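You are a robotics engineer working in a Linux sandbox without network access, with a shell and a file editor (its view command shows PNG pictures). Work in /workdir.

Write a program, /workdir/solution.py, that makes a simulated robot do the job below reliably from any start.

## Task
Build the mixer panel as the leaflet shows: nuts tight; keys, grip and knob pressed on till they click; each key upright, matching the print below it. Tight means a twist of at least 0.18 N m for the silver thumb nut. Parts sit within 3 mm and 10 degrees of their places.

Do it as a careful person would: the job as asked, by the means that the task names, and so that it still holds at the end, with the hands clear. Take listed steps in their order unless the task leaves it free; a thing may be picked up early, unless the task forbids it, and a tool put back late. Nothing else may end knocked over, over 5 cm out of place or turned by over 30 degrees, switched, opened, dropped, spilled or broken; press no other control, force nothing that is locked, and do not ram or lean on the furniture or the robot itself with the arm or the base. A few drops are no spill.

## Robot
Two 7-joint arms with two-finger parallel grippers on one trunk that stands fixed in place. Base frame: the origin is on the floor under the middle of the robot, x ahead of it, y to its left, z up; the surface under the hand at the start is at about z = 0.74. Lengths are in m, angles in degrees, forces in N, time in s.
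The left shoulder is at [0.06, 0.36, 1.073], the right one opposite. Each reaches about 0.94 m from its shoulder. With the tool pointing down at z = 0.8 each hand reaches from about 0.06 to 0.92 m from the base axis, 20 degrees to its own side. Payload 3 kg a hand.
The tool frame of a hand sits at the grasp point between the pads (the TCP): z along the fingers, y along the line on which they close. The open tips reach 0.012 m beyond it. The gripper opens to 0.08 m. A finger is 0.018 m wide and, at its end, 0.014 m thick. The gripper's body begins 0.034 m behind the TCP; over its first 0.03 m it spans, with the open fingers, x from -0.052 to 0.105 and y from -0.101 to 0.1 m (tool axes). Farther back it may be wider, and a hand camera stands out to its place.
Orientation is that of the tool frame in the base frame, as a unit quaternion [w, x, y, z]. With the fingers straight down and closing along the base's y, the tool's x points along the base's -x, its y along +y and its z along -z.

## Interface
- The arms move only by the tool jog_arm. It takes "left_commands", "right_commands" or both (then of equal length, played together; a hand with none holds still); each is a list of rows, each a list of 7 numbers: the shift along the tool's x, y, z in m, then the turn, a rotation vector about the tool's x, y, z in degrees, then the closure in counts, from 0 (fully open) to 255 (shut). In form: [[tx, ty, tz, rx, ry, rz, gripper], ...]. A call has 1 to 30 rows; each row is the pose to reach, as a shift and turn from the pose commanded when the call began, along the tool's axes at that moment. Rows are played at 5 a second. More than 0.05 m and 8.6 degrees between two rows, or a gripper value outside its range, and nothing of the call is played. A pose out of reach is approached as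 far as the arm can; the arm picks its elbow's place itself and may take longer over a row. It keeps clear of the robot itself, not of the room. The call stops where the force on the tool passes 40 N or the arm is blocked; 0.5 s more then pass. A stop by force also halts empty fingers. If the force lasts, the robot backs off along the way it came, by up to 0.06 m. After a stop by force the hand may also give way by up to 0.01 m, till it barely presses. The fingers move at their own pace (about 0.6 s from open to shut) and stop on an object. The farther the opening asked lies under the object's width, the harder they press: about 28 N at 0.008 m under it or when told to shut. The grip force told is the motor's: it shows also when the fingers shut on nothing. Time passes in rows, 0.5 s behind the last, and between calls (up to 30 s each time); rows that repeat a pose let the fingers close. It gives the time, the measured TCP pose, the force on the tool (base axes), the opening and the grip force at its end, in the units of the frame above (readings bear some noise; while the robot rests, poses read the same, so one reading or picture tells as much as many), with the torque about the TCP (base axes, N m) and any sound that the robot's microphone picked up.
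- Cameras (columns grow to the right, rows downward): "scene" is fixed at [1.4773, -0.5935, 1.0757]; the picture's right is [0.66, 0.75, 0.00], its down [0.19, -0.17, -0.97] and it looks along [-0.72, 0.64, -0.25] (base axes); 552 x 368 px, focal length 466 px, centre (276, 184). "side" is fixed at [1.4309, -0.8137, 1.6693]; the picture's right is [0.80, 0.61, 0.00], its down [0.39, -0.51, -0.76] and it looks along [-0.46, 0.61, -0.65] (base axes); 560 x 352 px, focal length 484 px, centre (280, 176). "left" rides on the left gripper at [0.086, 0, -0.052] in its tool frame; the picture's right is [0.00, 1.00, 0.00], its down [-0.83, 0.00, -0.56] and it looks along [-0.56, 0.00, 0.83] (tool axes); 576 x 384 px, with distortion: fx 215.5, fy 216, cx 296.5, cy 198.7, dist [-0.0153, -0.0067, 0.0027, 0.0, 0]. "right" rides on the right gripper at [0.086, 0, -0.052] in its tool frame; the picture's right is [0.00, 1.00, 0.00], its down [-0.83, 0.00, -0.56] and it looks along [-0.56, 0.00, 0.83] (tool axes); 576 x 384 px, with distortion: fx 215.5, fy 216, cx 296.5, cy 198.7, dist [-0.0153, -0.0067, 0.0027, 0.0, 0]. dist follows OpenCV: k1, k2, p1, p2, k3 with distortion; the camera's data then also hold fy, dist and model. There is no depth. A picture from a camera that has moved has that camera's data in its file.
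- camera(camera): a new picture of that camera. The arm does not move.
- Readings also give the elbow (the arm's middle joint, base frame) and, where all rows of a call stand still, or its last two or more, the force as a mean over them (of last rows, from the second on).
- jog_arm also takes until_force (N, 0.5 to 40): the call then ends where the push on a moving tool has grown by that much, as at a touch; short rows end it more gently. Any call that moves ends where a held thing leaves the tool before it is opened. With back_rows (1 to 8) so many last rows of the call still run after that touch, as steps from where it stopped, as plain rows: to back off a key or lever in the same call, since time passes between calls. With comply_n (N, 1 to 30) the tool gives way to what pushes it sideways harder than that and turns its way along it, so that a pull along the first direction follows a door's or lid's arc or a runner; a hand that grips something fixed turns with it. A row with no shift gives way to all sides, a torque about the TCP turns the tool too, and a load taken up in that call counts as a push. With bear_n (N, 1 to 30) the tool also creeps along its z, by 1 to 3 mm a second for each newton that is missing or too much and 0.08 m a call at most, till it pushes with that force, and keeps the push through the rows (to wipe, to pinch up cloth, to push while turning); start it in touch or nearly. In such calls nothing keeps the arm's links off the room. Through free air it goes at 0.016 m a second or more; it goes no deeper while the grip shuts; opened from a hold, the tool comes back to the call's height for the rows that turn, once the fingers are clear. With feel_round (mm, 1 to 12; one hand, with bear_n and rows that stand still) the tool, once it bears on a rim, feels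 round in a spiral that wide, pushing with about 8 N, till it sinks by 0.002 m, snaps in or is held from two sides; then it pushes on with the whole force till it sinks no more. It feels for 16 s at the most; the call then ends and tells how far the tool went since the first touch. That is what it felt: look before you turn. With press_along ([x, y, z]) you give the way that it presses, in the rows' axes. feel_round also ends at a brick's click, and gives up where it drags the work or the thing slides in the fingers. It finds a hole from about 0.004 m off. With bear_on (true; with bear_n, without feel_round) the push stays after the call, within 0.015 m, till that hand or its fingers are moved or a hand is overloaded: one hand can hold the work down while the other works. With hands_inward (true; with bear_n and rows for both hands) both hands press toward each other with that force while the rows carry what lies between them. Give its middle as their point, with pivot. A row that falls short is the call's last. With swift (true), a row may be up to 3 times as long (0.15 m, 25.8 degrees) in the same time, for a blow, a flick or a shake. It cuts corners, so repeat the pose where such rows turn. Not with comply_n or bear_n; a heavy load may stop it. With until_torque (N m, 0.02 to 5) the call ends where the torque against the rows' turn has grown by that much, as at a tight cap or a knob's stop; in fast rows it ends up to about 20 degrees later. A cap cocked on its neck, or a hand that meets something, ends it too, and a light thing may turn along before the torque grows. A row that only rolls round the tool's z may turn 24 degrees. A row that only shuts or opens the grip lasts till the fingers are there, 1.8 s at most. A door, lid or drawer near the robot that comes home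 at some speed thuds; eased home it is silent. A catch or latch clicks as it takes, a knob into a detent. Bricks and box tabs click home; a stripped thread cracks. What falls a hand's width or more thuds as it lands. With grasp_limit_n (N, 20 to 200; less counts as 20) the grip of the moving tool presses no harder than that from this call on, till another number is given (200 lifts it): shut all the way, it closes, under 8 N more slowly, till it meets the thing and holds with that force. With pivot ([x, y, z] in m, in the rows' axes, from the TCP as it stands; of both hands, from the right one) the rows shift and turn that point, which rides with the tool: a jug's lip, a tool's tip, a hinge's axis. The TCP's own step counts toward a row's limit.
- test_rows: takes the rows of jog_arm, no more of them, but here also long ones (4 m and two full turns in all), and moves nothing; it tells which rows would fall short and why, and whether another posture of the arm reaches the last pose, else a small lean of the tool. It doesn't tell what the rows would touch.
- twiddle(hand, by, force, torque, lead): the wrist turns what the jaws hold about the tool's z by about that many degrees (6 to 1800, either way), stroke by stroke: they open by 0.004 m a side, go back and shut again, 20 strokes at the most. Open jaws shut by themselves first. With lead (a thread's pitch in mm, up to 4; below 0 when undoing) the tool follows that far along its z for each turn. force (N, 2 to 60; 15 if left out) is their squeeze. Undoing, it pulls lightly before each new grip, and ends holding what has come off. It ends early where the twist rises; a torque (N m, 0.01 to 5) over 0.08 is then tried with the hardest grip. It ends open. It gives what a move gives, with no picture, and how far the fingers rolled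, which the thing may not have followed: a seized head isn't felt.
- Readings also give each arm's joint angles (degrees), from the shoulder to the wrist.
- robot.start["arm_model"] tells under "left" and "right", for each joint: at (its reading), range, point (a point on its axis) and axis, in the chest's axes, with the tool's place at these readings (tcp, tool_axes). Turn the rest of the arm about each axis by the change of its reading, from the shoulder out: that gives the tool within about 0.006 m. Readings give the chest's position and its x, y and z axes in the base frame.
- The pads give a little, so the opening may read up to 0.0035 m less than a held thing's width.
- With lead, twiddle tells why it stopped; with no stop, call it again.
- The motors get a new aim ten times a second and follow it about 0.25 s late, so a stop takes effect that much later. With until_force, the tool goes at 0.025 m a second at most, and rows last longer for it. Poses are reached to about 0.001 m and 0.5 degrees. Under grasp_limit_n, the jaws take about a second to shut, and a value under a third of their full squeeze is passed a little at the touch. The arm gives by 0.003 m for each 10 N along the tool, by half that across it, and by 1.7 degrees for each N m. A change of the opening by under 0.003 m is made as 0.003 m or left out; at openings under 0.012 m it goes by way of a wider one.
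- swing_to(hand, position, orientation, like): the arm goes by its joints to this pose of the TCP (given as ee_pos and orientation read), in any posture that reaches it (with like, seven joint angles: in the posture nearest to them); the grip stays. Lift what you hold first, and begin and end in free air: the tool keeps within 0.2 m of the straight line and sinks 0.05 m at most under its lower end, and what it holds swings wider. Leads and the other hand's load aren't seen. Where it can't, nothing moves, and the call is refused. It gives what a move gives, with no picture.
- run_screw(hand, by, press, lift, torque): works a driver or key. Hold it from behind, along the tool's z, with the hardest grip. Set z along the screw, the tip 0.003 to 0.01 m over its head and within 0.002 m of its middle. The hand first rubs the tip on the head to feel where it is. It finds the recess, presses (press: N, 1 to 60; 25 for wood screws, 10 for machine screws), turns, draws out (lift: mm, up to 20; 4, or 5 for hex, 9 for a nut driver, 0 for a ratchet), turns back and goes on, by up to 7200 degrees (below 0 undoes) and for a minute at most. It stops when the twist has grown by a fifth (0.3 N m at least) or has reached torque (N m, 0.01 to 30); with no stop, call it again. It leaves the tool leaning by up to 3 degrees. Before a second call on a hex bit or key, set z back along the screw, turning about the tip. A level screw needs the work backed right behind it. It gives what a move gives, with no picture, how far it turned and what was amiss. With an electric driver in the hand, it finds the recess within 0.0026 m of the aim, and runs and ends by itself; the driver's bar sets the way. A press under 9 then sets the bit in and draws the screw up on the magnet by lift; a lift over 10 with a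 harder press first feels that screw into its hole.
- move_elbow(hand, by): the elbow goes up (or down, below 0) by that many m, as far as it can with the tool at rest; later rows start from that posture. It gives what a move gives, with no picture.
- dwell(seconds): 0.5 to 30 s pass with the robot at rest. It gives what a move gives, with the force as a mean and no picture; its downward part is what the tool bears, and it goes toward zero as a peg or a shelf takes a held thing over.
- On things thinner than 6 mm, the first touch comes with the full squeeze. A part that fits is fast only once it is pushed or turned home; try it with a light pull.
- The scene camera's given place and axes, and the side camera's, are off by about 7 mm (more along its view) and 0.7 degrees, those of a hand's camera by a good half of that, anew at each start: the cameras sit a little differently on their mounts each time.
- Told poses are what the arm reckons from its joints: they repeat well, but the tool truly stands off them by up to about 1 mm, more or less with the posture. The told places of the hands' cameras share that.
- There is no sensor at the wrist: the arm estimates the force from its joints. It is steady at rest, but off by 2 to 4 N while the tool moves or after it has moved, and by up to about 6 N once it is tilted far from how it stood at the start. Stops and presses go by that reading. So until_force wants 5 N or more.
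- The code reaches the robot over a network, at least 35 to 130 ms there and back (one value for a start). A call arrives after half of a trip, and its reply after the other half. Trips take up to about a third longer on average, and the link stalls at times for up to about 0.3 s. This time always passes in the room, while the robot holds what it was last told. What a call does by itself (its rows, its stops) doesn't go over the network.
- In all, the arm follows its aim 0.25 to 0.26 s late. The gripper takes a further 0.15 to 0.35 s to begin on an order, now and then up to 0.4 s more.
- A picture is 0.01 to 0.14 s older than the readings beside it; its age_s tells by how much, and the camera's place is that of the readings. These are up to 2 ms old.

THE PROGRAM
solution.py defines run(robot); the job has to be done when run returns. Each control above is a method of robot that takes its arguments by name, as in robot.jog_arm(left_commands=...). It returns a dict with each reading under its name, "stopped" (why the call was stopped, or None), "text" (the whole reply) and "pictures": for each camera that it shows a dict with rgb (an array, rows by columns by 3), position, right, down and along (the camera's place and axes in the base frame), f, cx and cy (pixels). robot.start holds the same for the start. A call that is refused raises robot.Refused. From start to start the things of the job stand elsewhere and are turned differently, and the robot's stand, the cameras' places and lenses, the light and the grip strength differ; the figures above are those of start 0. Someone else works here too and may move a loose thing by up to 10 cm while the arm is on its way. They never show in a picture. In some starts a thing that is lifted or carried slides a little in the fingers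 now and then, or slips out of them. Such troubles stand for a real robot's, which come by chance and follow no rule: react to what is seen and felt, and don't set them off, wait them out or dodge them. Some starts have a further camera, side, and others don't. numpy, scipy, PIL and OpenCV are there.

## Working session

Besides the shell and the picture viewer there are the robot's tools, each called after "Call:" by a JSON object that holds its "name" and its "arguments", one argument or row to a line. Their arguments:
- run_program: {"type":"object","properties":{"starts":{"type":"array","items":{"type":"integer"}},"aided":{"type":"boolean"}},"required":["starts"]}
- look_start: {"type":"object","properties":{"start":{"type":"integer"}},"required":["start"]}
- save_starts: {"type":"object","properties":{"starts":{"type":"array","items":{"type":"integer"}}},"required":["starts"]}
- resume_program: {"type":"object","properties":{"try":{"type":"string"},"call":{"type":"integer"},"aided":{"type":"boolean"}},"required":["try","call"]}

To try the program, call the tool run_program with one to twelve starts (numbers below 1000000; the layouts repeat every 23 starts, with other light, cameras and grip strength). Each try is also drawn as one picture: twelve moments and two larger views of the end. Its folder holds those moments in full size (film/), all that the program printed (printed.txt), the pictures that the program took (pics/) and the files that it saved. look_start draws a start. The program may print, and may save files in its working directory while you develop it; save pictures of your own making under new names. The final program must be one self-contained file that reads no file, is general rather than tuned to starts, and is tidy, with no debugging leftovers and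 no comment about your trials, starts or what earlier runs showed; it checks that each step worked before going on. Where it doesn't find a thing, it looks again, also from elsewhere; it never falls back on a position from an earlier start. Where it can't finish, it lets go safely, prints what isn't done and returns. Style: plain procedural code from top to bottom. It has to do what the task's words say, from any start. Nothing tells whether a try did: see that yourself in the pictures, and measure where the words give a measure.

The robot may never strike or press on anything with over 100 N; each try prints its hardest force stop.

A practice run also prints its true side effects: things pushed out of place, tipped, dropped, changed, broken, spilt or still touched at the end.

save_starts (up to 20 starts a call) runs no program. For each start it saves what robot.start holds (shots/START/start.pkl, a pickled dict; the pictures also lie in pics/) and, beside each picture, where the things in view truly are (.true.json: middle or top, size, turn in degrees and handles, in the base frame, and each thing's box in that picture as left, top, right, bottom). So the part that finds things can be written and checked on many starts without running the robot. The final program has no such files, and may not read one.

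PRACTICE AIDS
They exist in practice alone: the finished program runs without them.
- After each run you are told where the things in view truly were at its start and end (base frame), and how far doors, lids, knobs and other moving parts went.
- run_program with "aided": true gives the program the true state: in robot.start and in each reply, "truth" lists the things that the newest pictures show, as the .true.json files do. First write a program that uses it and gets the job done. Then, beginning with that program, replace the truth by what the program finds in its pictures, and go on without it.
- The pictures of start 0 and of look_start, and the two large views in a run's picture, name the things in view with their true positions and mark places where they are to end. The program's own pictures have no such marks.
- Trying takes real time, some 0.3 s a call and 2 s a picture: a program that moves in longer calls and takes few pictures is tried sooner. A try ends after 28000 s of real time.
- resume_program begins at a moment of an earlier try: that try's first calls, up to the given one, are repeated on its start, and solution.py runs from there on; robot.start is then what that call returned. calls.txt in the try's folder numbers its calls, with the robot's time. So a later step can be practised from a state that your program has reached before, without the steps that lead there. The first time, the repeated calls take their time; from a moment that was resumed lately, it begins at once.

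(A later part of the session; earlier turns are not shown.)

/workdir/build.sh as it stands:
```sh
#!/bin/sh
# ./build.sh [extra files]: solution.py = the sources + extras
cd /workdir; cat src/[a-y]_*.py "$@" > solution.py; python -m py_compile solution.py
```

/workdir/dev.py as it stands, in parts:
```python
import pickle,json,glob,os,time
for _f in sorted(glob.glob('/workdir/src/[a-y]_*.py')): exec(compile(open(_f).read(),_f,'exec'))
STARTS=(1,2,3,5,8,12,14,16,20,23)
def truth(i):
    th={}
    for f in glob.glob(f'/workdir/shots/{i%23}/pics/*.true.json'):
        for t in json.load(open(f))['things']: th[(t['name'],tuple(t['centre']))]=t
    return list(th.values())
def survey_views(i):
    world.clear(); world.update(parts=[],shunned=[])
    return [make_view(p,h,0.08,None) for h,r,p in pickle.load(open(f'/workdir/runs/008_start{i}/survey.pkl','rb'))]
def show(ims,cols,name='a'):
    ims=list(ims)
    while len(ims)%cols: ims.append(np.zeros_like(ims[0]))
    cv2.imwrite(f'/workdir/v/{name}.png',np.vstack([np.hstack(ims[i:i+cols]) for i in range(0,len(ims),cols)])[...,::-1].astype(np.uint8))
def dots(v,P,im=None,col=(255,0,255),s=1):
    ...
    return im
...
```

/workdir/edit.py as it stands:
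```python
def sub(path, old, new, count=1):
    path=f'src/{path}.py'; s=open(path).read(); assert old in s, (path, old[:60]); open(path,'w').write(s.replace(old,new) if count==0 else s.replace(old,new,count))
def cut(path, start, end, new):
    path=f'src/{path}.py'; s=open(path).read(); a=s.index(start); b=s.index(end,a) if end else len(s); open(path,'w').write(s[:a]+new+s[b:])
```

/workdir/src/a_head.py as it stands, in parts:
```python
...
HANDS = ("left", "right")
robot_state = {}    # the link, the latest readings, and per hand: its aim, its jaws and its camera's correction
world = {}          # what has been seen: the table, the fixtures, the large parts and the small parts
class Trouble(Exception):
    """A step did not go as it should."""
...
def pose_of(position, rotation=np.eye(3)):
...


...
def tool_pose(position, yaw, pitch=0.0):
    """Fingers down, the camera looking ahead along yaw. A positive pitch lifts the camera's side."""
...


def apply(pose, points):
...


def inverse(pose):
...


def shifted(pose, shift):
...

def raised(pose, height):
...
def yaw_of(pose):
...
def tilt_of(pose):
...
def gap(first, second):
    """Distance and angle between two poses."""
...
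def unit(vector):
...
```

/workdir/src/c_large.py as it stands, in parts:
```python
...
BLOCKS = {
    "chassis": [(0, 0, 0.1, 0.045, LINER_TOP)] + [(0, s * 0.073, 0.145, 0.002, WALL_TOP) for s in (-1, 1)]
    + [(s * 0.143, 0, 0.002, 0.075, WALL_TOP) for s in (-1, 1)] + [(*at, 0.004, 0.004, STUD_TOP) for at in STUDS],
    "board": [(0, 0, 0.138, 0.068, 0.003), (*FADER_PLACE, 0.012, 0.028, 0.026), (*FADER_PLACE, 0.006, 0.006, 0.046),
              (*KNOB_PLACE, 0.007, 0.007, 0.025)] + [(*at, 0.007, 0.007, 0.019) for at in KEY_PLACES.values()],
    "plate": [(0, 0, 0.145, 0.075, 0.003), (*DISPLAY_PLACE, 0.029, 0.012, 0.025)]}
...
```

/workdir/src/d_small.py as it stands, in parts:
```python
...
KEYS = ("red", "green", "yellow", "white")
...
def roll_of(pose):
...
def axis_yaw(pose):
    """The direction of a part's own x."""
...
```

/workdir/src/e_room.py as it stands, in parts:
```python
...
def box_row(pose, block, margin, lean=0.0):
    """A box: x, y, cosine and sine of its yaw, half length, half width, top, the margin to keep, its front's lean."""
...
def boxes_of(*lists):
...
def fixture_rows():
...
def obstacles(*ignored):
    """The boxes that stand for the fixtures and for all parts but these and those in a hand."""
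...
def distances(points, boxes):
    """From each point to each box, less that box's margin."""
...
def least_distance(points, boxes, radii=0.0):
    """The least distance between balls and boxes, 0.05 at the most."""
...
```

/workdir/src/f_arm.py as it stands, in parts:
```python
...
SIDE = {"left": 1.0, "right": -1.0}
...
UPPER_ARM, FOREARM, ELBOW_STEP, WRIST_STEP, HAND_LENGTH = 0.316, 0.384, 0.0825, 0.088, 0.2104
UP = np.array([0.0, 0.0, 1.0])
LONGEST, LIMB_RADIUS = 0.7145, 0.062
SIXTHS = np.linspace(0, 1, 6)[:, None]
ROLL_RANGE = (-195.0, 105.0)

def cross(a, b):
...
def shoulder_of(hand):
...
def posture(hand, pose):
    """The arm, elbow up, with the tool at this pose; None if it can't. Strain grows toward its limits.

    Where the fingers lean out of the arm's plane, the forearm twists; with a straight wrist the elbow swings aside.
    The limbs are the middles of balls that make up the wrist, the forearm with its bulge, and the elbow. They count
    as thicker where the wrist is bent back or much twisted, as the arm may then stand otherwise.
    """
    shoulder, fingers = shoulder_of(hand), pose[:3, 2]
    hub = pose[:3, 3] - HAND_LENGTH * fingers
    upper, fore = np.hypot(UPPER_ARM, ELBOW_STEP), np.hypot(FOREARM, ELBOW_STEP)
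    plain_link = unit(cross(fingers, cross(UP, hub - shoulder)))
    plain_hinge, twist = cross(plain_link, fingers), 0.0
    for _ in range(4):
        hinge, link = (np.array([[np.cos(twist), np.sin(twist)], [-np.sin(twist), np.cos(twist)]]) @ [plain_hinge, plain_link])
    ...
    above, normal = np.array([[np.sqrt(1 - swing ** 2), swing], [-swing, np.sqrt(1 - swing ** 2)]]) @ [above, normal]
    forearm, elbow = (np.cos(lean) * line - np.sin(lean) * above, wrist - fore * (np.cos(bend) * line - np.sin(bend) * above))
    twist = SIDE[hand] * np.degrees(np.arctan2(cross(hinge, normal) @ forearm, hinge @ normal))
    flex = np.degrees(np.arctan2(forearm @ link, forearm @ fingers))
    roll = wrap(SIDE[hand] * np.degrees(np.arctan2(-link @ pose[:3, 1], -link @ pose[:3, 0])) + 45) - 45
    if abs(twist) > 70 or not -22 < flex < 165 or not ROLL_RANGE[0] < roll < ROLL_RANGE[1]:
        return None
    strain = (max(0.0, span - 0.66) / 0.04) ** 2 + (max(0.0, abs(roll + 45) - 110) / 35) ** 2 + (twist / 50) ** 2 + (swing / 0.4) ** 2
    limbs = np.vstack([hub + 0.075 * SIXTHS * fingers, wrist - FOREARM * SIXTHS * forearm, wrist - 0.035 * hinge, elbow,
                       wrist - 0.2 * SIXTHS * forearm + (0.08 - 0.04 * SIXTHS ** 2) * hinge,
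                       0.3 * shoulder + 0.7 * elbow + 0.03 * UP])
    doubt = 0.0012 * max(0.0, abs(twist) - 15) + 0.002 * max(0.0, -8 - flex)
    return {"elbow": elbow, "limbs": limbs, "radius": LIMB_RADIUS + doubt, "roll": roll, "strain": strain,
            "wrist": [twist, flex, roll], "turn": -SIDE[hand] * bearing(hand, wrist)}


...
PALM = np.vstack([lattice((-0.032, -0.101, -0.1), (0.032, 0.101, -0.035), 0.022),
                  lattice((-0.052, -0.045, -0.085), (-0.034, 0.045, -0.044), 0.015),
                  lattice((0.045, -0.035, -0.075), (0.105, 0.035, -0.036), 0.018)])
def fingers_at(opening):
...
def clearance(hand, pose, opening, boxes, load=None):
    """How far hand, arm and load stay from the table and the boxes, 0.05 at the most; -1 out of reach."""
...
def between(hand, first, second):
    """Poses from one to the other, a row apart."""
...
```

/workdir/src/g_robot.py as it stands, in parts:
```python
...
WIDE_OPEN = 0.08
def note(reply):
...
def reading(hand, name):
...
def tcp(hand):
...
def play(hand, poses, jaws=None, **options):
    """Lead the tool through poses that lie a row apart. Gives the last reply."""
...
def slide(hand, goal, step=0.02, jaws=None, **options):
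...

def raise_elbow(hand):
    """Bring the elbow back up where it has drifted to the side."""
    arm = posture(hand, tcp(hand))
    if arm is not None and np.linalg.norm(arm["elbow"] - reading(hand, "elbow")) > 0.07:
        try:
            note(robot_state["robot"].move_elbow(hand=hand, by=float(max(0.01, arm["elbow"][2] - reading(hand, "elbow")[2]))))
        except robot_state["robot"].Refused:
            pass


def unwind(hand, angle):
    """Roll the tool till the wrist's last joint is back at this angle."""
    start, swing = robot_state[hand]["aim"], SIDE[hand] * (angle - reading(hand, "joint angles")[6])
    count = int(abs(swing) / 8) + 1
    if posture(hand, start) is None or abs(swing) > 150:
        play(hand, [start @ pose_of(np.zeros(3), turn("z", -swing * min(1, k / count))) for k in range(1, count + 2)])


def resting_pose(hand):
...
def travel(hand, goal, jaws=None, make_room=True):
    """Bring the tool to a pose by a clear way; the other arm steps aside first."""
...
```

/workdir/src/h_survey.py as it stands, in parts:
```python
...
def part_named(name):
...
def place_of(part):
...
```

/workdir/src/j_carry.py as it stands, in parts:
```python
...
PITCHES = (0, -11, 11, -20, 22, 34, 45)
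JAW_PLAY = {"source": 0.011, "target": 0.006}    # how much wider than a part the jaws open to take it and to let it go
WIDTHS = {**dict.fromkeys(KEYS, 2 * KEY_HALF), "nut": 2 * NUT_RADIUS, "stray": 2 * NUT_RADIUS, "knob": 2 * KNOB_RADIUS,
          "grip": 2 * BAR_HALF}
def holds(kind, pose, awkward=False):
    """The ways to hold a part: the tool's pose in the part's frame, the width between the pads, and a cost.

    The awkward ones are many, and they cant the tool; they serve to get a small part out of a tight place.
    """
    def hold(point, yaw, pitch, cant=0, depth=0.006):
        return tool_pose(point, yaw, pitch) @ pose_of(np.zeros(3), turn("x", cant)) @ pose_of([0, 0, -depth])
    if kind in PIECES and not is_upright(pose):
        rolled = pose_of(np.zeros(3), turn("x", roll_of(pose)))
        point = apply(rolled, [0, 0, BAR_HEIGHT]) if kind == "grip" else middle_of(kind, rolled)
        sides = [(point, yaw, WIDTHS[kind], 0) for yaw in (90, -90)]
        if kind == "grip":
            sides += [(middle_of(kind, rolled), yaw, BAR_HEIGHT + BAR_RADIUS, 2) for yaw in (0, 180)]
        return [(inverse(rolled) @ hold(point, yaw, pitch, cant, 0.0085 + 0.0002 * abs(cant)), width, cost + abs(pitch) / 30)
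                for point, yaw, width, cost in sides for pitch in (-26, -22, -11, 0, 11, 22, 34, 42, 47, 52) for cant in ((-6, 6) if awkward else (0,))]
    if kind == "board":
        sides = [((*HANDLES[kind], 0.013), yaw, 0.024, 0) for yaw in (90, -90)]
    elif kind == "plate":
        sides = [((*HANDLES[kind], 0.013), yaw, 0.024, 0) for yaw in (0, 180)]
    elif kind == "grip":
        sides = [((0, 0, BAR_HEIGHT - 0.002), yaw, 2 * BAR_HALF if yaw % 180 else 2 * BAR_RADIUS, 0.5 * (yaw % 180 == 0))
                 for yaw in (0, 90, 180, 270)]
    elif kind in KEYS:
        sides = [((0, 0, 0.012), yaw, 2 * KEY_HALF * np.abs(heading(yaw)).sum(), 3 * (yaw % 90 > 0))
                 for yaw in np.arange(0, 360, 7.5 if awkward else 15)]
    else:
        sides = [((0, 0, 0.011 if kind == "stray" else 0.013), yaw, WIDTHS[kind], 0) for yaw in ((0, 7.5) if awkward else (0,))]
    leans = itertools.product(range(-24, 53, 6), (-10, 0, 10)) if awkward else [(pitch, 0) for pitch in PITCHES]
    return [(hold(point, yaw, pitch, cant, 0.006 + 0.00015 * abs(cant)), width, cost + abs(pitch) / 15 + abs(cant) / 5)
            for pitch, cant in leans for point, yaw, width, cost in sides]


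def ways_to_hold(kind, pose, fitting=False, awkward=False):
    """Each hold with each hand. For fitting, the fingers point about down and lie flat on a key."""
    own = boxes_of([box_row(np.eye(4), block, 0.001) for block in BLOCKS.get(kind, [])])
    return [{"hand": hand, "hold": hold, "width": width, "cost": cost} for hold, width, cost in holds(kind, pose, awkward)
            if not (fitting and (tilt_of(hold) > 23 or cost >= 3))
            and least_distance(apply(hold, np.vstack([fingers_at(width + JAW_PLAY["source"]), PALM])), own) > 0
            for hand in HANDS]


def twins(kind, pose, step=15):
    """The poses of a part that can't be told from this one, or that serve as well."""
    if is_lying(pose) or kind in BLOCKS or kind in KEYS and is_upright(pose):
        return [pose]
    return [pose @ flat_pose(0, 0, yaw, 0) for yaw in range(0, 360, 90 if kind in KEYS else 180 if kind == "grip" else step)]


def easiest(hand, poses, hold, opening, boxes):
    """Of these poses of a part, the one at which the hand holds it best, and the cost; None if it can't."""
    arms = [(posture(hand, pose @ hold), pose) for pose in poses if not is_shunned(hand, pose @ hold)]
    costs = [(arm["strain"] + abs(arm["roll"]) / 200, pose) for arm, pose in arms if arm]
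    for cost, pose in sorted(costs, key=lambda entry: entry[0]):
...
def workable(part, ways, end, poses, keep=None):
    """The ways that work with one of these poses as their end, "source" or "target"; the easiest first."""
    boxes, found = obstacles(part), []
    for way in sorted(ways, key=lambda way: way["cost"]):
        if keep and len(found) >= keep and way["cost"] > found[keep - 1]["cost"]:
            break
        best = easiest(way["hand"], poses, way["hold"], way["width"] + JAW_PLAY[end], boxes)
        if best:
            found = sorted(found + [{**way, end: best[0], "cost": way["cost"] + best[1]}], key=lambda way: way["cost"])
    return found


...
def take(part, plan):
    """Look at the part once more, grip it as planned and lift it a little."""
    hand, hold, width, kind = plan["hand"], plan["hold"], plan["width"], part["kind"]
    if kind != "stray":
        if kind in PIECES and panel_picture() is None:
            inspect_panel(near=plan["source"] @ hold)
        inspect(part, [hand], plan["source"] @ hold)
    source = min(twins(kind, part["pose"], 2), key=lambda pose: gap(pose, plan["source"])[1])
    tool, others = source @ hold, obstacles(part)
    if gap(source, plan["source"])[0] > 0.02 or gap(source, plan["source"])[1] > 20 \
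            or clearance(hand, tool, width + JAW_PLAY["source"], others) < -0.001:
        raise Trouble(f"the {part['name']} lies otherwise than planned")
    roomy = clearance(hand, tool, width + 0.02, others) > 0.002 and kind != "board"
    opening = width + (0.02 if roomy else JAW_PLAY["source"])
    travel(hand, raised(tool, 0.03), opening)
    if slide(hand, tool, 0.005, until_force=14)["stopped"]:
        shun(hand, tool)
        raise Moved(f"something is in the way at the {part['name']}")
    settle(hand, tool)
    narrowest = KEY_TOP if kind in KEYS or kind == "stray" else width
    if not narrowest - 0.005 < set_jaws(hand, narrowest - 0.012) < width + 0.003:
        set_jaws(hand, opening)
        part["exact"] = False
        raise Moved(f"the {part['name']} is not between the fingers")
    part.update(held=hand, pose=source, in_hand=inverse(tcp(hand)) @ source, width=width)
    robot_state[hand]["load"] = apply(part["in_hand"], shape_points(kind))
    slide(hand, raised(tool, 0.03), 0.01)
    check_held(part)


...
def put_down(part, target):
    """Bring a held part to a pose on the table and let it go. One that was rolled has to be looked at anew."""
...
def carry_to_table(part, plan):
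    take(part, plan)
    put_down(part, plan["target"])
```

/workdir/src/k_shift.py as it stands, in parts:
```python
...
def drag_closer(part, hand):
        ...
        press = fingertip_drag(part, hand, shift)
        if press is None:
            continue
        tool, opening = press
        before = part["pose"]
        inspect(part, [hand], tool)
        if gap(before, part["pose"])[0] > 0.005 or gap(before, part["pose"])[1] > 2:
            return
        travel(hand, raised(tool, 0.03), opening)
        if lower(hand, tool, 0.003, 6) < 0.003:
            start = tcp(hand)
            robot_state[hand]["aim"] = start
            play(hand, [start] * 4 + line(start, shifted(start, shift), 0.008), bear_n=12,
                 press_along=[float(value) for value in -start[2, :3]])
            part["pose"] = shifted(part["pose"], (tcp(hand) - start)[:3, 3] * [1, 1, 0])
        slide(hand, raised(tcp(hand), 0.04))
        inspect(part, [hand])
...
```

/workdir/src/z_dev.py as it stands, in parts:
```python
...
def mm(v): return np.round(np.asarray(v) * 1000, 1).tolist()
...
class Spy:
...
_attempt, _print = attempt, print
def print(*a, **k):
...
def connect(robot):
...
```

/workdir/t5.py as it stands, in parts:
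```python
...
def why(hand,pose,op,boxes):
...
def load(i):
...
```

```bash
cd /workdir && python3 - <<'E'
from edit import *
sub('f_arm','ROLL_RANGE = (-195.0, 105.0)','ROLL_RANGE = (-202.0, 105.0)')
cut('j_carry','def ways_to_hold(','def twins(','''def ways_to_hold(kind, pose, fitting=False, awkward=False):
    """Each hold with each hand. For fitting, the fingers point about down and lie flat on a key.

    An awkward way may have the hand stand aside with the jaws wide open; as they shut, they bring the part to their middle.
    """
    own = boxes_of([box_row(np.eye(4), block, 0.001) for block in BLOCKS.get(kind, [])])
    return [{"hand": hand, "hold": hold, "width": width, "cost": cost + 3 * abs(side),
             "aside": side * (WIDE_OPEN - JAW_PLAY["source"] - width) / 2} for hold, width, cost in holds(kind, pose, awkward)
            if not (fitting and (tilt_of(hold) > 23 or cost >= 3))
            and least_distance(apply(hold, np.vstack([fingers_at(width + JAW_PLAY["source"]), PALM])), own) > 0
            for side in ((0, -1, 1) if awkward and kind != "stray" and abs((pose @ hold)[2, 1]) < 0.02 else (0,)) for hand in HANDS]


def grasp_at(way, end):
    """The tool's pose in the part's frame and the jaws' opening at one end of a carry, "source" or "target"."""
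    aside = way["aside"] * (end == "source")
    return way["hold"] @ pose_of([0, aside, 0]), way["width"] + 2 * abs(aside) + JAW_PLAY[end]


''')
sub('j_carry','''    """The ways that work with one of these poses as their end, "source" or "target"; the easiest first."""''','''    """The ways that work with one of these poses as their end; the easiest first."""''')
sub('j_carry','easiest(way["hand"], poses, way["hold"], way["width"] + JAW_PLAY[end], boxes)','easiest(way["hand"], poses, *grasp_at(way, end), boxes)')
sub('j_carry','for cant in ((-6, 6) if awkward else (0,))]','''
                for cant in ((-6, 0, 6) if awkward else (0,))]'''.lstrip(' '))
sub('j_carry','42, 47, 52) \n','42, 47, 52)\n')
sub('j_carry','''    hand, hold, width, kind = plan["hand"], plan["hold"], plan["width"], part["kind"]
''','''    hand, width, kind, (hold, opening) = plan["hand"], plan["width"], part["kind"], grasp_at(plan, "source")
''')
cut('j_carry','    if gap(source, plan["source"])[0] > 0.02','    travel(hand, raised(tool, 0.03), opening)','''    if gap(source, plan["source"])[0] > 0.02 or gap(source, plan["source"])[1] > 20 or clearance(hand, tool, opening, others) < -0.001:
        raise Trouble(f"the {part['name']} lies otherwise than planned")
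    if clearance(hand, tool, opening + 0.009, others) > 0.002 and kind != "board":
        opening = min(WIDE_OPEN, opening + 0.009)
''')
sub('j_carry','in_hand=inverse(tcp(hand)) @ source, width=width)','in_hand=shifted(inverse(tcp(hand)) @ source, [0, plan["aside"], 0]), width=width)')
sub('j_carry','''    put_down(part, plan["target"])
''','''    put_down(part, plan["target"])
    if part["kind"] in KEYS and plan["width"] > WIDTHS[part["kind"]] + 0.003:
        part["exact"] = False
''')
E
grep -n '"hold"\|"width"' src/k_shift.py src/l_fit.py; cat t4.py; ./build.sh; (timeout 500 python3 t4.py 10 & timeout 500 python3 t4.py 19; wait) 2>&1 | tail -20
```

```text
src/l_fit.py:33:        inspect_panel([hand], plan["target"] @ plan["hold"])
src/l_fit.py:37:    travel(hand, raised(seat(0, 0, height) @ plan["hold"], hover + 0.008))
import mock, sys, traceback, dev, plot, io, contextlib
from mock import *
G['fit_outline']=lambda v,k,p,*a:(p,1)
Mock.twiddle=lambda s,**k: dict(s.reply(),text='twist',stopped='the twist at the wrist rose to the torque asked for')
_route=route; N={}
def rt(*a):
    r=_route(*a)
    if r is None: pickle.dump((world,{k:v for k,v in robot_state.items() if k!='robot'},a),open(f'v/route{N["i"]}.pkl','wb'))
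    return r
G['route']=rt
_take=take
def tk(*a): N['takes']+=1; return _take(*a)
G['take']=tk
def full(i):
    if os.path.exists(f'worlds/{i}.pkl'):
        m=mock(1); w=pickle.load(open(f'worlds/{i}.pkl','rb')); world.clear(); world.update(w); return m
    m=mock(i); keep=dict(world); V=survey_views(i); world.update(keep)
    for k in ('red','green'):
        for n,p in enumerate(p for p in small_parts() if p['kind']==k): p['name']=f'{k} {n+1}'
    S=spot_small(V[:8],covered_boxes())
    for kind in ('grip','knob','yellow'):
        at=[p for k,p in S if k==kind]
        if at: world['parts'].append(dict(kind=kind,name=kind,pose=resting(kind,*at[0][:2],i*37,90*(kind=='grip')),exact=True,fitted=False))
    return m
def job(i,m):
    N.update(i=i,takes=0)
    steps=[('chassis',bring_chassis),('board',lambda:fit_flat('board')),('plate',lambda:fit_flat('plate'))]
    steps+=[('nut',lambda s=s:screw_on(s)) for s in STUDS]+[(k,lambda k=k:press_on(k)) for k in ['red']*4+['green']*4+['yellow','white','knob','grip']]
    out=[]; T=time.time()
    for name,f in steps:
        t0=time.time(); c=N['takes']; buf=io.StringIO()
        def g():
            try: f()
            except Trouble:
                if not buf.getvalue(): plot.plot(name=f'map{i}'); pickle.dump((world,{k:v for k,v in robot_state.items() if k!='robot'}),open(f'v/fail{i}.pkl','wb'))
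                if buf.getvalue().count('\n')>=3: raise KeyError
                raise
        try:
            with contextlib.redirect_stdout(buf): attempt(g)
            if N['takes']-c!=1 or time.time()-t0>6: out.append(f'{name[:3]}{N["takes"]-c}/{time.time()-t0:.0f}')
            if buf.getvalue(): out.append(f'[{buf.getvalue().strip()}]'.replace('\n',';'))
        except (Trouble,KeyError) as e: out.append(f'FAIL {name}: {set(buf.getvalue().splitlines())}'); break
    print(i,panel()[:2,3].round(2),round(yaw_of(panel())),'calls',m.calls,'takes',N['takes'],f'{time.time()-T:.0f}s',*out,flush=True)
if __name__=='__main__':
  for i in map(int,sys.argv[1:]): job(i,full(i))
10 [0.69 0.19] 93 calls 146 takes 10 24s boa2/5 FAIL red: {'no hand can bring the red 1 to its place'}
19 [ 0.49 -0.26] 164 calls 275 takes 22 27s cha0/1 red2/2 red2/5 [no hand can bring the red 3 to its place;no hand can bring the red 3 to its place] whi2/2 gri2/2
```

```bash
cd /workdir && cat > t20.py <<'E'
from t5 import *
a=sys.argv[1]; load(int(a) if a.isdigit() else a); p=part_named(sys.argv[2]); B=obstacles(p)
print(place_of(p).round(3), roll_of(p['pose']), axis_yaw(p['pose']))
for awk in (False,True):
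  S=[]
  for way in ways_to_hold(p['kind'],p['pose'],awkward=awk):
    H,op=grasp_at(way,'source')
    for q in twins(p['kind'],p['pose']):
        S.append((min(why(way['hand'],raised(q@H,u),op,B) for u in (0,.02,.05)),way['hand'],round(tilt_of(q@H)),round(yaw_of(q@H)),round(way['aside']*1e3),round(way['width']*1e3)))
  print([(round(s[0][0]*1e3,1),s[0][1],*s[1:]) for s in sorted(S,reverse=True)[:8]])
E
python3 t20.py 10 "red 1"; python3 t20.py 19 "red 3"; python3 t20.py 19 white;
```

```text
[0.889 0.057 0.748] 0 -29.000000000000004
[(-32.0, 'limb', 'left', 45, 166, 0, 22), (-38.0, 'limb', 'left', 45, -179, 0, 25), (-1000.0, 'reach', 'right', 45, 166, 0, 22), (-1000.0, 'reach', 'right', 45, 151, 0, 18), (-1000.0, 'reach', 'right', 45, 136, 0, 22), (-1000.0, 'reach', 'right', 45, 121, 0, 25), (-1000.0, 'reach', 'right', 45, 106, 0, 25), (-1000.0, 'reach', 'right', 45, 91, 0, 25)]
[(-19.5, 'limb', 'left', 42, 174, -23, 24), (-20.7, 'limb', 'left', 42, 151, 26, 18), (-20.9, 'limb', 'left', 36, -179, -22, 25), (-21.6, 'limb', 'left', 36, 174, -23, 24), (-23.0, 'limb', 'left', 42, 166, -23, 22), (-23.1, 'limb', 'left', 43, 159, 0, 22), (-23.8, 'limb', 'left', 36, 151, 26, 18), (-24.1, 'limb', 'left', 42, -179, -22, 25)]
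[0.897 0.135 0.748] 0 -83.0
[(-19.5, 'palmF', 'left', 45, -158, 0, 22), (-27.4, 'palmF', 'left', 45, -173, 0, 18), (-31.5, 'palmF', 'left', 34, -173, 0, 18), (-39.0, 'palmF', 'left', 34, 172, 0, 22), (-42.5, 'palmF', 'left', 45, 172, 0, 22), (-51.0, 'palmF', 'left', 34, 157, 0, 25), (-60.9, 'palmF', 'left', 45, 127, 0, 25), (-1000.0, 'reach', 'right', 45, 172, 0, 22)]
[(-3.4, 'palmF', 'left', 49, -143, 0, 25), (-6.7, 'palmF', 'left', 49, -150, 0, 25), (-8.4, 'palmF', 'left', 48, -150, 0, 24), (-9.7, 'palmF', 'left', 43, -150, 0, 25), (-12.7, 'palmF', 'left', 37, -149, 0, 25), (-13.3, 'palmF', 'left', 49, -158, 0, 24), (-15.6, 'palmF', 'left', 31, -148, 0, 25), (-16.1, 'palmF', 'left', 43, -159, 0, 20)]
[0.897 0.07  0.748] 0 112.0
[(np.float64(1.4), 'fing', 'left', 45, 172, 0, 25), (-14.6, 'palmF', 'left', 45, 157, 0, 25), (-18.5, 'palmF', 'left', 45, -173, 0, 22), (-1000.0, 'reach', 'right', 45, 172, 0, 25), (-1000.0, 'reach', 'right', 45, 157, 0, 25), (-1000.0, 'reach', 'right', 45, 142, 0, 25), (-1000.0, 'reach', 'right', 45, 127, 0, 22), (-1000.0, 'reach', 'right', 45, 112, 0, 18)]
[(np.float64(1.3), 'fing', 'left', 48, 172, 0, 25), (-0.1, 'palmF', 'left', 42, 172, 0, 25), (np.float64(-1.2), 'fing', 'left', 49, 180, 0, 22), (np.float64(-1.4), 'fingF', 'left', 49, 172, 0, 25), (-2.4, 'palmF', 'left', 49, 164, 0, 25), (-2.5, 'palmF', 'left', 43, 164, 0, 25), (-3.2, 'palmF', 'left', 37, 163, 0, 25), (-3.3, 'palmF', 'left', 43, 171, 0, 25)]
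```

```bash
cd /workdir && python3 - <<'E'
from edit import *
cut('j_carry','    leans = itertools.product(range(-24, 53, 6)','def ways_to_hold(','''    leans = [(pitch, cant, 0.006 + 0.00015 * abs(cant) + shallow) for pitch in range(-24, 53, 6) for cant in (-10, 0, 10)
             for shallow in ((0, 0.006) if pitch > 30 else (0,))] if awkward else [(pitch, 0, 0.006) for pitch in PITCHES]
    return [(hold(point, yaw, pitch, cant, depth), width, cost + abs(pitch) / 15 + abs(cant) / 5 + (depth - 0.006) * 20 * width / 0.001)
            for pitch, cant, depth in leans for point, yaw, width, cost in sides]


''')
sub('j_carry','(depth - 0.006) * 20 * width / 0.001','(depth - 0.006) * 500')
sub('j_carry','and they cant the tool; they serve to get a small part out of a tight place.','and they cant the tool or use its very tips; they serve to get a small part out of\n    a tight or a far place.')
E
sed -i 's/,round(way\[.width.\]\*1e3)))/,round(way["width"]*1e3),round(np.linalg.norm(way["hold"][:2,3])*1e3)))/; s/\[:8\]/[:12]/' t20.py; python3 t20.py 10 "red 1" | tail -1; python3 t20.py 19 "red 3" | tail -1; python3 t20.py 19 white | tail -1
cat > t21.py <<'E'
from t5 import *
M=pickle.load(open('shots/0/start.pkl','rb'))['arm_model']
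def fk(h,q):
    m=M[h]; T=pose_of([0,0,1.073]); out=[]
    for at,a,p,v in zip(m['at'],m['axis'],m['point'],q):
        out.append((apply(T,p),T[:3,:3]@a))
        R=cv2.Rodrigues(np.array(a)*np.radians(v-at))[0]; T=T@pose_of(p-R@p,R)
    return out,apply(T,m['tcp']),T[:3,:3]@np.array(m['tool_axes']).T
for run,cp,q in (('021_start10','2',[23.4,76.3,29.0,46.2,-25.8,53.3,-32.2]),('021_start13','1',[4.1,24.3,14.0,142.4,-22.0,15.2,-125.7]),('021_start6','14',[57.2,60.0,-8.9,81.9,16.7,15.1,-6.0])):
    load(f'runs/{run}/cp_{cp}.pkl'); J,t,R=fk('left',q); F=boxes_of(fixture_rows())
    wrist,forearm,hinge,elbow,hub=J[5][0],J[4][1]*-1,J[5][1],J[3][0],J[6][0]
    hub=t-HAND_LENGTH*R[:,2]
    limbs=np.vstack([hub+0.075*SIXTHS*R[:,2],wrist-FOREARM*SIXTHS*forearm,wrist-0.035*hinge,elbow,wrist-0.2*SIXTHS*forearm+(0.08-0.04*SIXTHS**2)*hinge])
    a=posture('left',pose_of(t,R))
    print(run,t.round(3),mm(distances(limbs,F).min(1)-LIMB_RADIUS+.005) if 0 else ((distances(limbs,F).min(1)-LIMB_RADIUS+.005)*1e3).round().astype(int),'model',((distances(a['limbs'],F).min(1)-a['radius']+.005)*1e3).round().astype(int),np.round(a['wrist']),(a['elbow']-elbow).round(3))
E
python3 t21.py
```

```text
[(-7.8, 'limb', 'left', 42, 174, -23, 24, 8), (-8.8, 'limb', 'left', 36, 174, -23, 24, 7), (-8.9, 'limb', 'left', 42, 151, 26, 18, 8), (-10.8, 'limb', 'left', 36, 151, 26, 18, 7), (-11.1, 'limb', 'left', 42, 166, -23, 22, 8), (-11.8, 'limb', 'left', 36, -179, -22, 25, 7), (-12.1, 'limb', 'left', 36, 166, -23, 22, 7), (-12.3, 'limb', 'left', 43, 150, 0, 20, 9), (-12.4, 'limb', 'left', 43, 167, 0, 24, 9), (-12.5, 'limb', 'left', 37, 168, 0, 24, 8), (-12.9, 'limb', 'left', 37, 149, 0, 20, 8), (-13.1, 'limb', 'left', 37, 160, 0, 22, 8)]
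[(-1.7, 'palmF', 'left', 43, -142, 0, 25, 9), (-2.5, 'palmF', 'left', 49, -143, 0, 25, 10), (-3.4, 'palmF', 'left', 49, -143, 0, 25, 6), (-4.6, 'palmF', 'left', 48, -150, 0, 24, 9), (-4.6, 'palmF', 'left', 49, -150, 0, 25, 10), (-5.5, 'palmF', 'left', 37, -141, 0, 25, 8), (-6.7, 'palmF', 'left', 49, -150, 0, 25, 6), (-7.9, 'palmF', 'left', 43, -150, 0, 25, 9), (-8.4, 'palmF', 'left', 48, -150, 0, 24, 4), (-9.5, 'palmF', 'left', 42, -150, 0, 24, 8), (-9.7, 'palmF', 'left', 43, -150, 0, 25, 5), (-10.6, 'palmF', 'left', 49, -158, 0, 24, 10)]
[(2.6, 'palmF', 'left', 48, 172, 0, 25, 9), (np.float64(2.6), 'fingF', 'left', 49, 172, 0, 25, 10), (2.4, 'palmF', 'left', 43, 171, 0, 25, 9), (2.0, 'palmF', 'left', 42, 172, 0, 25, 8), (np.float64(1.3), 'fing', 'left', 48, 172, 0, 25, 4), (1.0, 'palmF', 'left', 48, 180, 0, 24, 9), (0.6, 'palmF', 'left', 36, 172, 0, 25, 7), (0.4, 'palmF', 'left', 49, 180, 0, 22, 10), (-0.1, 'palmF', 'left', 42, 172, 0, 25, 4), (-0.6, 'palmF', 'left', 43, -180, 0, 22, 9), (np.float64(-1.2), 'fing', 'left', 49, 180, 0, 22, 6), (np.float64(-1.4), 'fingF', 'left', 49, 172, 0, 25, 6)]
021_start10 [ 0.707 -0.144  0.78 ] [221 213 204 197 190 184 173 149 113  85  73  82 155  11 218 205 190 168
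 142 116] model [221 213 204 197 190 184 167 136  96  73  73  98 155  26 200 185 169 143
 117  95  60] [  7.  51. -43.] [-0.02  -0.029  0.015]
021_start13 [0.484 0.187 0.77 ] [ 95  87  80  73  65  58  33  44  83 144 212 283  14 261  76  82  81  89
 105 128] model [ 95  87  80  73  65  58  24  35  80 144 214 287  12 266  50  55  57  71
  93 122 224] [  -0.   14. -142.] [-0.018 -0.039  0.005]
021_start6 [ 0.573 -0.229  0.759] [ 98  96  93  90  87  84  26  24  14  34  85 144   7  94  68  67  63  58
  41  34] model [ 98  96  93  90  87  84  39  40  32  49  94 151  14 100  95  95  93  84
  68  60 109] [-3. 14.  7.] [0.024 0.021 0.006]
```

```bash
cd /workdir && cat >> t21.py <<'E'
    L=world['fixtures'][0][1]; print('   leaflet',L[:2,3].round(3),round(yaw_of(L)),'local wrist',apply(inverse(L),wrist).round(3),'hinge',(L[:3,:3].T@hinge).round(2),'forearm',(L[:3,:3].T@forearm).round(2),'elbow',apply(inverse(L),elbow).round(3))
E
python3 t21.py | grep leaflet; grep -n "def solid" -A8 src/*.py | head -14; ls runs/021_start13/film runs/021_start13/pics | head -30; python3 -c "
import cv2
a=cv2.imread('shots/13/pics/000_scene.png'); b=cv2.imread('shots/6/pics/000_scene.png'); cv2.imwrite('v/a.png',cv2.resize(cv2.hconcat([a,b]),None,fx=1.4,fy=1.4,interpolation=cv2.INTER_CUBIC))"
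```

```text
   leaflet [0.39  0.158] 1 local wrist [ 0.239 -0.209  0.228] hinge [ 0.7   0.71 -0.09] forearm [ 0.61 -0.66 -0.45] elbow [-0.048  0.037  0.338]
   leaflet [0.343 0.109] 0 local wrist [0.073 0.133 0.237] hinge [ 0.62  0.78 -0.  ] forearm [ 0.2  -0.16 -0.97] elbow [-0.082  0.217  0.588]
   leaflet [0.351 0.013] 0 local wrist [ 0.1   -0.132  0.173] hinge [ 0.64  0.77 -0.05] forearm [ 0.46 -0.43 -0.78] elbow [-0.109  0.09   0.42 ]
src/c_large.py:145:def solid(half_x, half_y, top, lean, floor=0.0):
src/c_large.py-146-    """Points on the edges of a box whose front leans back."""
src/c_large.py-147-    return np.array([[-half_x + share * (2 * half_x - lean * z), y, z] for share in np.linspace(0, 1, 3)
src/c_large.py-148-                     for y in np.linspace(-half_y, half_y, 4) for z in np.linspace(floor, top, 3)])
src/c_large.py-149-
src/c_large.py-150-
src/c_large.py-151-def fit_fixture(views, colour, guesses):
src/c_large.py-152-    """The pose near one of the guesses at which a fixture covers its colour, and not the table's, in the pictures."""
src/c_large.py-153-    body, samples = solid(*FIXTURES[colour]), []
--
src/k_shift.py:12:def solid_rows(part):
src/k_shift.py-13-    """The boxes that a large part has to stay clear of when it slides."""
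src/k_shift.py-14-    return boxes_of(fixture_rows(), [footprint_row(other["kind"], other["pose"]) for other in world["parts"]
src/k_shift.py-15-                                     if other["kind"] in BLOCKS and other is not part and not other["fitted"]])
runs/021_start13/film:
00_0s.png
01_41s.png
02_97s.png
03_154s.png
04_239s.png
05_341s.png
06_573s.png
07_974s.png
08_1261s.png
09_1473s.png
10_1819s.png
11_2090s.png

runs/021_start13/pics:
000_left.json
000_left.png
000_right.json
000_right.png
000_scene.json
000_scene.png
000_side.json
000_side.png
005_left.json
005_left.png
007_left.json
007_left.png
009_right.json
009_right.png
012_right.json
```

View /workdir/v/a.png

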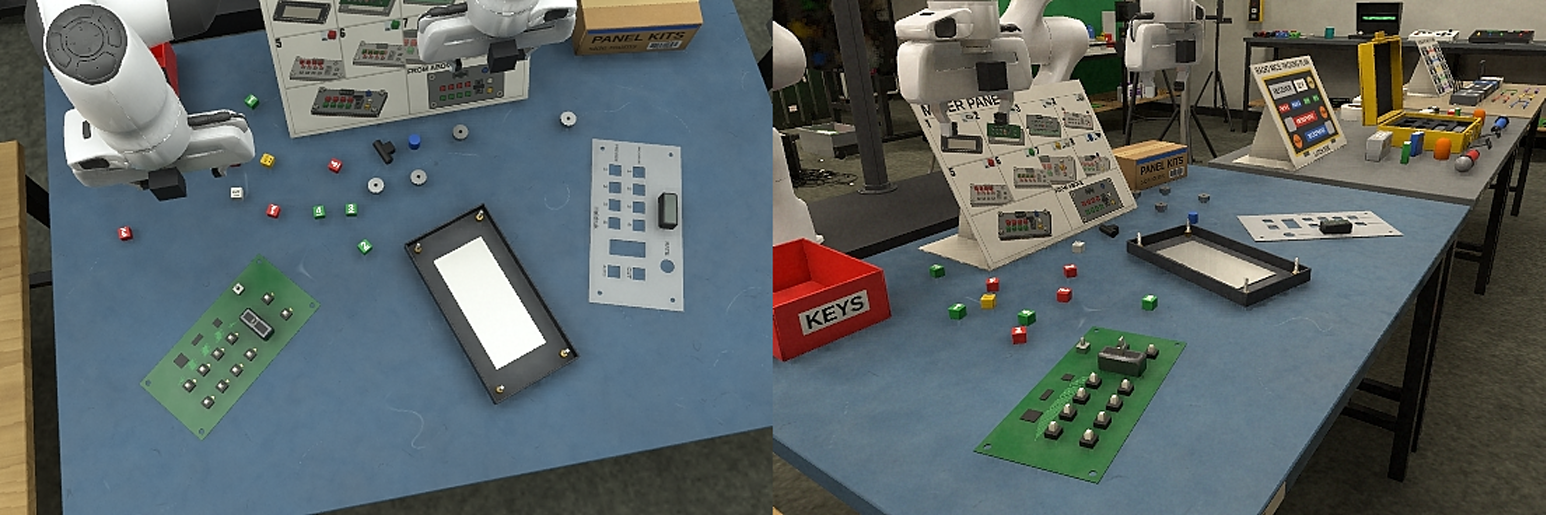

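```bash
cd /workdir && python3 -c "
import cv2,json,glob,numpy as np
L=[]
for s in range(26):
  for c in ('scene','side'):
    f=f'shots/{s}/pics/000_{c}.json'
    try: j=json.load(open(f))
    except: continue
    p=np.array(j['position']); L.append((p[0]-abs(p[1])*.5-abs(p[2]-1.2),s,c,p.round(2)))
L.sort(reverse=True,key=lambda a:a[0]); print(L[:6])
ims=[cv2.resize(cv2.imread(f'shots/{s}/pics/000_{c}.png'),(660,440),interpolation=cv2.INTER_CUBIC) for _,s,c,_ in L[:2]]+[cv2.resize(cv2.imread(f),(660,440)) for f in ('runs/021_start13/film/03_154s.png','runs/021_start13/film/04_239s.png')]
cv2.imwrite('v/a.png',np.vstack([np.hstack(ims[:2]),np.hstack(ims[2:])]))"; grep -l "forearm" runs/0*/log.txt; grep -h -o "the [a-z]* forearm leant[^'|]*" runs/01*/log.txt | sort | uniq -c
```

```text
[(np.float64(1.1945000000000001), 5, 'scene', array([ 1.55, -0.6 ,  1.14])), (np.float64(1.0562500000000001), 0, 'scene', array([ 1.48, -0.59,  1.08])), (np.float64(1.0483500000000001), 18, 'scene', array([ 1.5, -0.7,  1.1])), (np.float64(0.79525), 19, 'scene', array([ 1.32, -0.21,  1.62])), (np.float64(0.7911000000000001), 4, 'side', array([1.28, 0.2 , 1.59])), (np.float64(0.7720999999999998), 21, 'side', array([ 1.62, -0.93,  1.58]))]
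runs/012_start2/log.txt
runs/012_start5/log.txt
runs/013_start12/log.txt
runs/019_start10/log.txt
runs/020_start11/log.txt
runs/020_start13/log.txt
runs/020_start17/log.txt
runs/020_start18/log.txt
runs/021_start10/log.txt
runs/021_start13/log.txt
runs/021_start6/log.txt
      1 the left forearm leant on something, up to 14 N
      1 the left forearm leant on something, up to 14 N 
      1 the right forearm leant on something, up to 23 N
      1 the right forearm leant on something, up to 23 N 
      1 the right forearm leant on something, up to 67 N
      1 the right forearm leant on something, up to 67 N 
      1 the right forearm leant on something, up to 8 N
```

View /workdir/v/a.png

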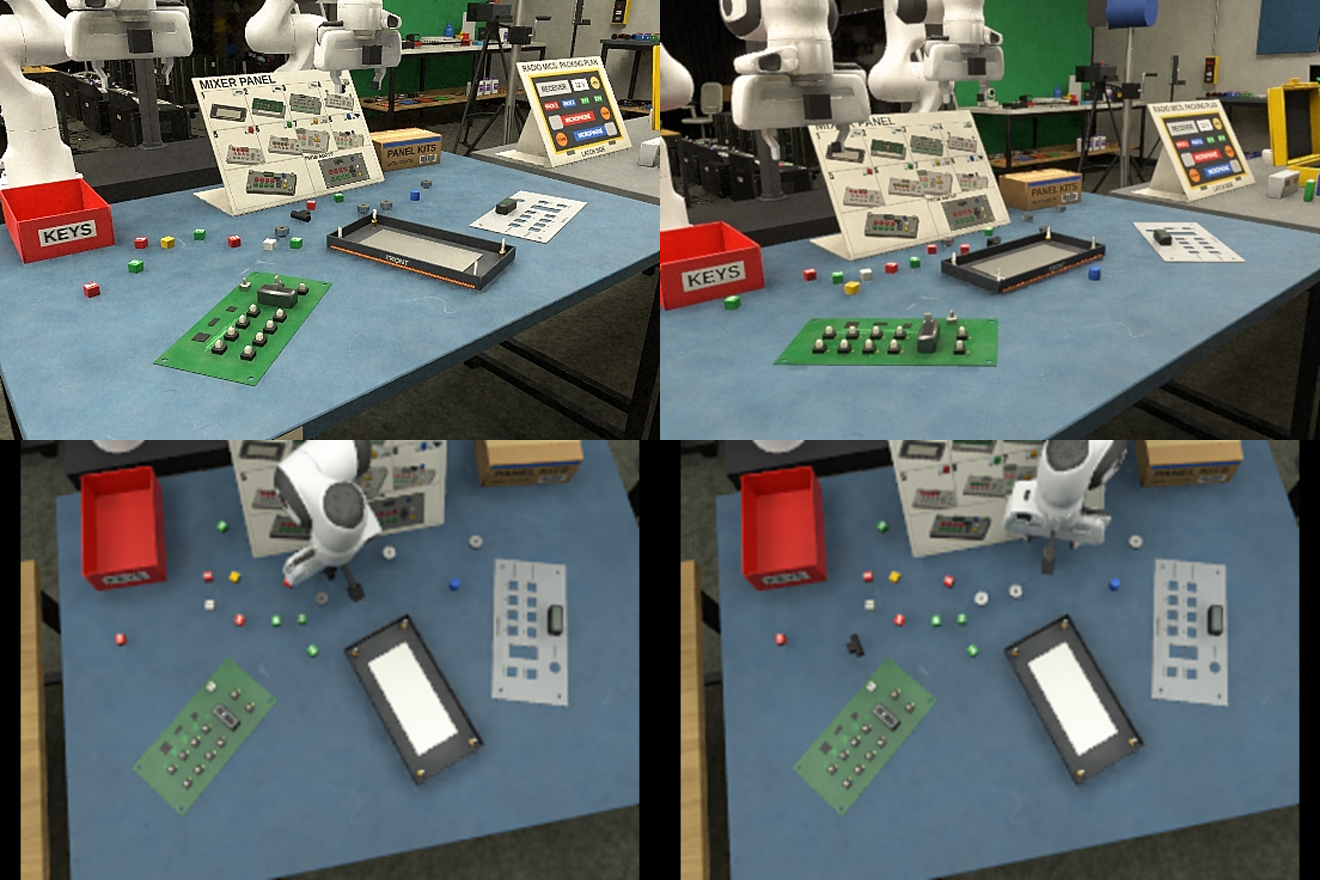

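```bash
cd /workdir
sed -i 's/wrist,forearm,hinge,elbow,hub=J\[5\]\[0\],J\[4\]\[1\]\*-1,J\[5\]\[1\]/wrist,forearm,hinge,elbow,hub=J[5][0],J[4][1]*-1,-J[5][1]/; s/wrist-0.035\*hinge,elbow,/wrist-0.035*hinge,elbow+.04*J[3][1],elbow-.04*J[3][1],/' t21.py; python3 t21.py | grep -v leaflet | sed 's/model.*//'; grep -h -B1 LEANT runs/020*/log.txt runs/019*/log.txt| grep -v "^--" | cut -c1-260; grep -c LEANT runs/020*/log.txt; grep -h "leant" runs/020*/log.txt | grep jog_arm | cut -c1-290
```

```text
021_start10 [ 0.707 -0.144  0.78 ] [221 213 204 197 190 184 173 149 113  85  73  82 193  -5  30 136 119 104
  89  79  73] 
 117  95  60] [  7.  51. -43.] [-0.02  -0.029  0.015]
021_start13 [0.484 0.187 0.77 ] [ 95  87  80  73  65  58  33  44  83 144 212 283  52 260 265 -10  -2  12
  40  74 111] 
  93 122 224] [  -0.   14. -142.] [-0.018 -0.039  0.005]
021_start6 [ 0.573 -0.229  0.759] [ 98  96  93  90  87  84  26  24  14  34  85 144  44  99  95 -17 -17 -16
 -14 -11  10] 
  68  60 109] [-3. 14.  7.] [0.024 0.021 0.006]
runs/020_start0/log.txt:0
runs/020_start11/log.txt:0
runs/020_start13/log.txt:0
runs/020_start15/log.txt:0
runs/020_start17/log.txt:0
runs/020_start18/log.txt:0
runs/020_start21/log.txt:0
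runs/020_start22/log.txt:0
[697 2025s] jog_arm left 8 g/take/slide {'until_force': 14} [551.9, -108.5, 773.8] F [1.1, -0.7, 0.1] o 0.0551 0.1 STOP stopped in row 5 (left hand): the arm was blocked; the commanded pose is now the measured one {'the left forearm leant on something, up to 25 N': '', 'stops so far': 1, '
[725 2081s] jog_arm left 8 g/take/slide {'until_force': 14} [553.5, -105.4, 762.6] F [1.4, -0.2, 0.2] o 0.0551 0.1 STOP stopped in row 7 (left hand): the arm was blocked; the commanded pose is now the measured one {'the left forearm leant on something, up to 25 N': '', 'stops so far': 2, '
[79 171s] jog_arm left 8 g/take/slide {'until_force': 14} [485.3, 187.5, 758.4] F [-0.4, -0.9, -0.3] o 0.0369 0.0  {'the left forearm leant on something, up to 9 N': ''}
[389 1424s] jog_arm left 8 g/take/slide {'until_force': 14} [525.5, -179.4, 757.0] F [-0.7, 0.6, 1.9] o 0.0374 0.1  {'the left forearm leant on something, up to 11 N': '', 'stops so far': '2, the hardest at 40 N'}
[612 1881s] jog_arm left 8 g/take/slide {'until_force': 14} [550.8, 324.2, 763.9] F [-0.1, -0.1, -0.2] o 0.0549 0.1 STOP stopped in row 7 (left hand): the arm was blocked; the commanded pose is now the measured one {'the left forearm leant on something, up to 18 N': '', 'stops so far': '3,
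[560 1740s] jog_arm left 8 g/take/slide {'until_force': 14} [561.3, -233.3, 758.8] F [3.9, -0.5, 1.9] o 0.029 0.1  {'the left forearm leant on something, up to 8 N': ''}
```

```bash
cd /workdir && python3 - <<'E'
from edit import *
sub('f_arm','''    limbs = np.vstack([hub + 0.075 * SIXTHS * fingers, wrist - FOREARM * SIXTHS * forearm, wrist - 0.035 * hinge, elbow,
                       wrist - 0.2 * SIXTHS * forearm + (0.08 - 0.04 * SIXTHS ** 2) * hinge,
                       0.3 * shoulder + 0.7 * elbow + 0.03 * UP])''','''    limbs = np.vstack([hub + 0.075 * SIXTHS * fingers, wrist - FOREARM * SIXTHS * forearm, wrist + 0.025 * SIDE[hand] * hinge,
                       wrist - 0.2 * SIXTHS * forearm - (0.076 - 0.04 * SIXTHS ** 2) * SIDE[hand] * hinge,
                       elbow + 0.035 * normal, elbow - 0.035 * normal, 0.3 * shoulder + 0.7 * elbow + 0.03 * UP])''')
sub('f_arm','the forearm with its bulge, and the elbow. They count\n    as thicker','the forearm with its inner bulge, and the elbow. They\n    count as thicker')
cut('g_robot','def raise_elbow(hand):','def unwind(','''def raise_elbow(hand):
    """Bring the elbow back up where it has drifted far to the side, or at all where the arm is close to a fixture."""
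    arm, robot = posture(hand, tcp(hand)), robot_state["robot"]
    if arm is None:
        return
    room = least_distance(arm["limbs"] - 0.03 * UP, boxes_of(fixture_rows()), arm["radius"])
    try:
        if np.linalg.norm(arm["elbow"] - reading(hand, "elbow")) > 0.07:
            note(robot.move_elbow(hand=hand, by=float(max(0.01, arm["elbow"][2] - reading(hand, "elbow")[2]))))
        if room < 0.03 and np.linalg.norm(arm["elbow"] - reading(hand, "elbow")) > max(0.008, room):
            joints, (x, y, z, w) = reading(hand, "joint angles"), Rotation.from_matrix(robot_state[hand]["aim"][:3, :3]).as_quat()
            note(robot.swing_to(hand=hand, position=robot_state[hand]["aim"][:3, 3].tolist(), orientation=np.array([w, x, y, z]).tolist(),
                                like=np.array([arm["turn"], joints[1], 0, joints[3], *arm["wrist"]]).tolist()))
    except robot.Refused:
        pass


''')
E
cat > x7.py <<'E'


def dev(h, tag):
    T = tcp(h); a = posture(h, T); e = reading(h, 'elbow'); s = shoulder_of(h)
    n = unit(cross(UP, T[:3, 3] - HAND_LENGTH * T[:3, 2] - s))
    _print(tag, 'off', mm(gap(T, robot_state[h]['aim'])[0]), 'sw', round(1e3 * (e - s) @ n), 'model', a and round(1e3 * (a['elbow'] - s) @ n), reading(h, 'joint angles').round().astype(int).tolist(), robot_state['readings']['clock'], robot_state['reply']['stopped'])
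def go(h, P): return play(h, between(h, robot_state[h]['aim'], P) + [P])
def run(robot):
    robot = Spy(robot); connect(robot); h = 'left'
    go(h, tool_pose([0.5, 0.5, 0.9], 20))
    for x, y, z, yaw, pitch in ((0.55, 0.5, 0.80, -130, 0), (0.55, 0.5, 0.757, 70, 0), (0.6, 0.5, 0.757, -120, 10), (0.8, 0.6, 0.76, -140, 20)):
        P = tool_pose([x, y, z], yaw, pitch); go(h, raised(P, .04)); go(h, P); dev(h, f'go {x} {yaw}')
        arm = posture(h, P); joints, (x, y, z, w) = reading(h, "joint angles"), Rotation.from_matrix(P[:3, :3]).as_quat()
        try: r = note(robot.swing_to(hand=h, position=P[:3, 3].tolist(), orientation=np.array([w, x, y, z]).tolist(), like=np.array([arm["turn"], joints[1], 0, joints[3], *arm["wrist"]]).tolist()))
        except robot.Refused as e: _print('refused', e)
        dev(h, '  swing')
        slide(h, raised(P, 0.03), 0.005); dev(h, '  up')
        slide(h, P, 0.005); dev(h, '  down'); go(h, raised(P, .04))
E
./build.sh src/z_dev.py x7.py; python3 -c "
import pickle,numpy as np
exec(open('dev.py').read())
w=pickle.load(open('worlds/4.pkl','rb')) if os.path.exists('worlds/4.pkl') else pickle.load(open('runs/021_start4/cp_1.pkl','rb'))[0]
print([(c,p[:2,3].round(2)) for c,p in w['fixtures']],[(p['kind'],place_of(p)[:2].round(2)) for p in w['parts'] if place_of(p)[1]>.3])"
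```

```text
[('pale', array([ 0.97, -0.21])), ('red', array([0.96, 0.26])), ('tan', array([ 0.98, -0.63]))] [('red', array([0.7 , 0.32]))]
```

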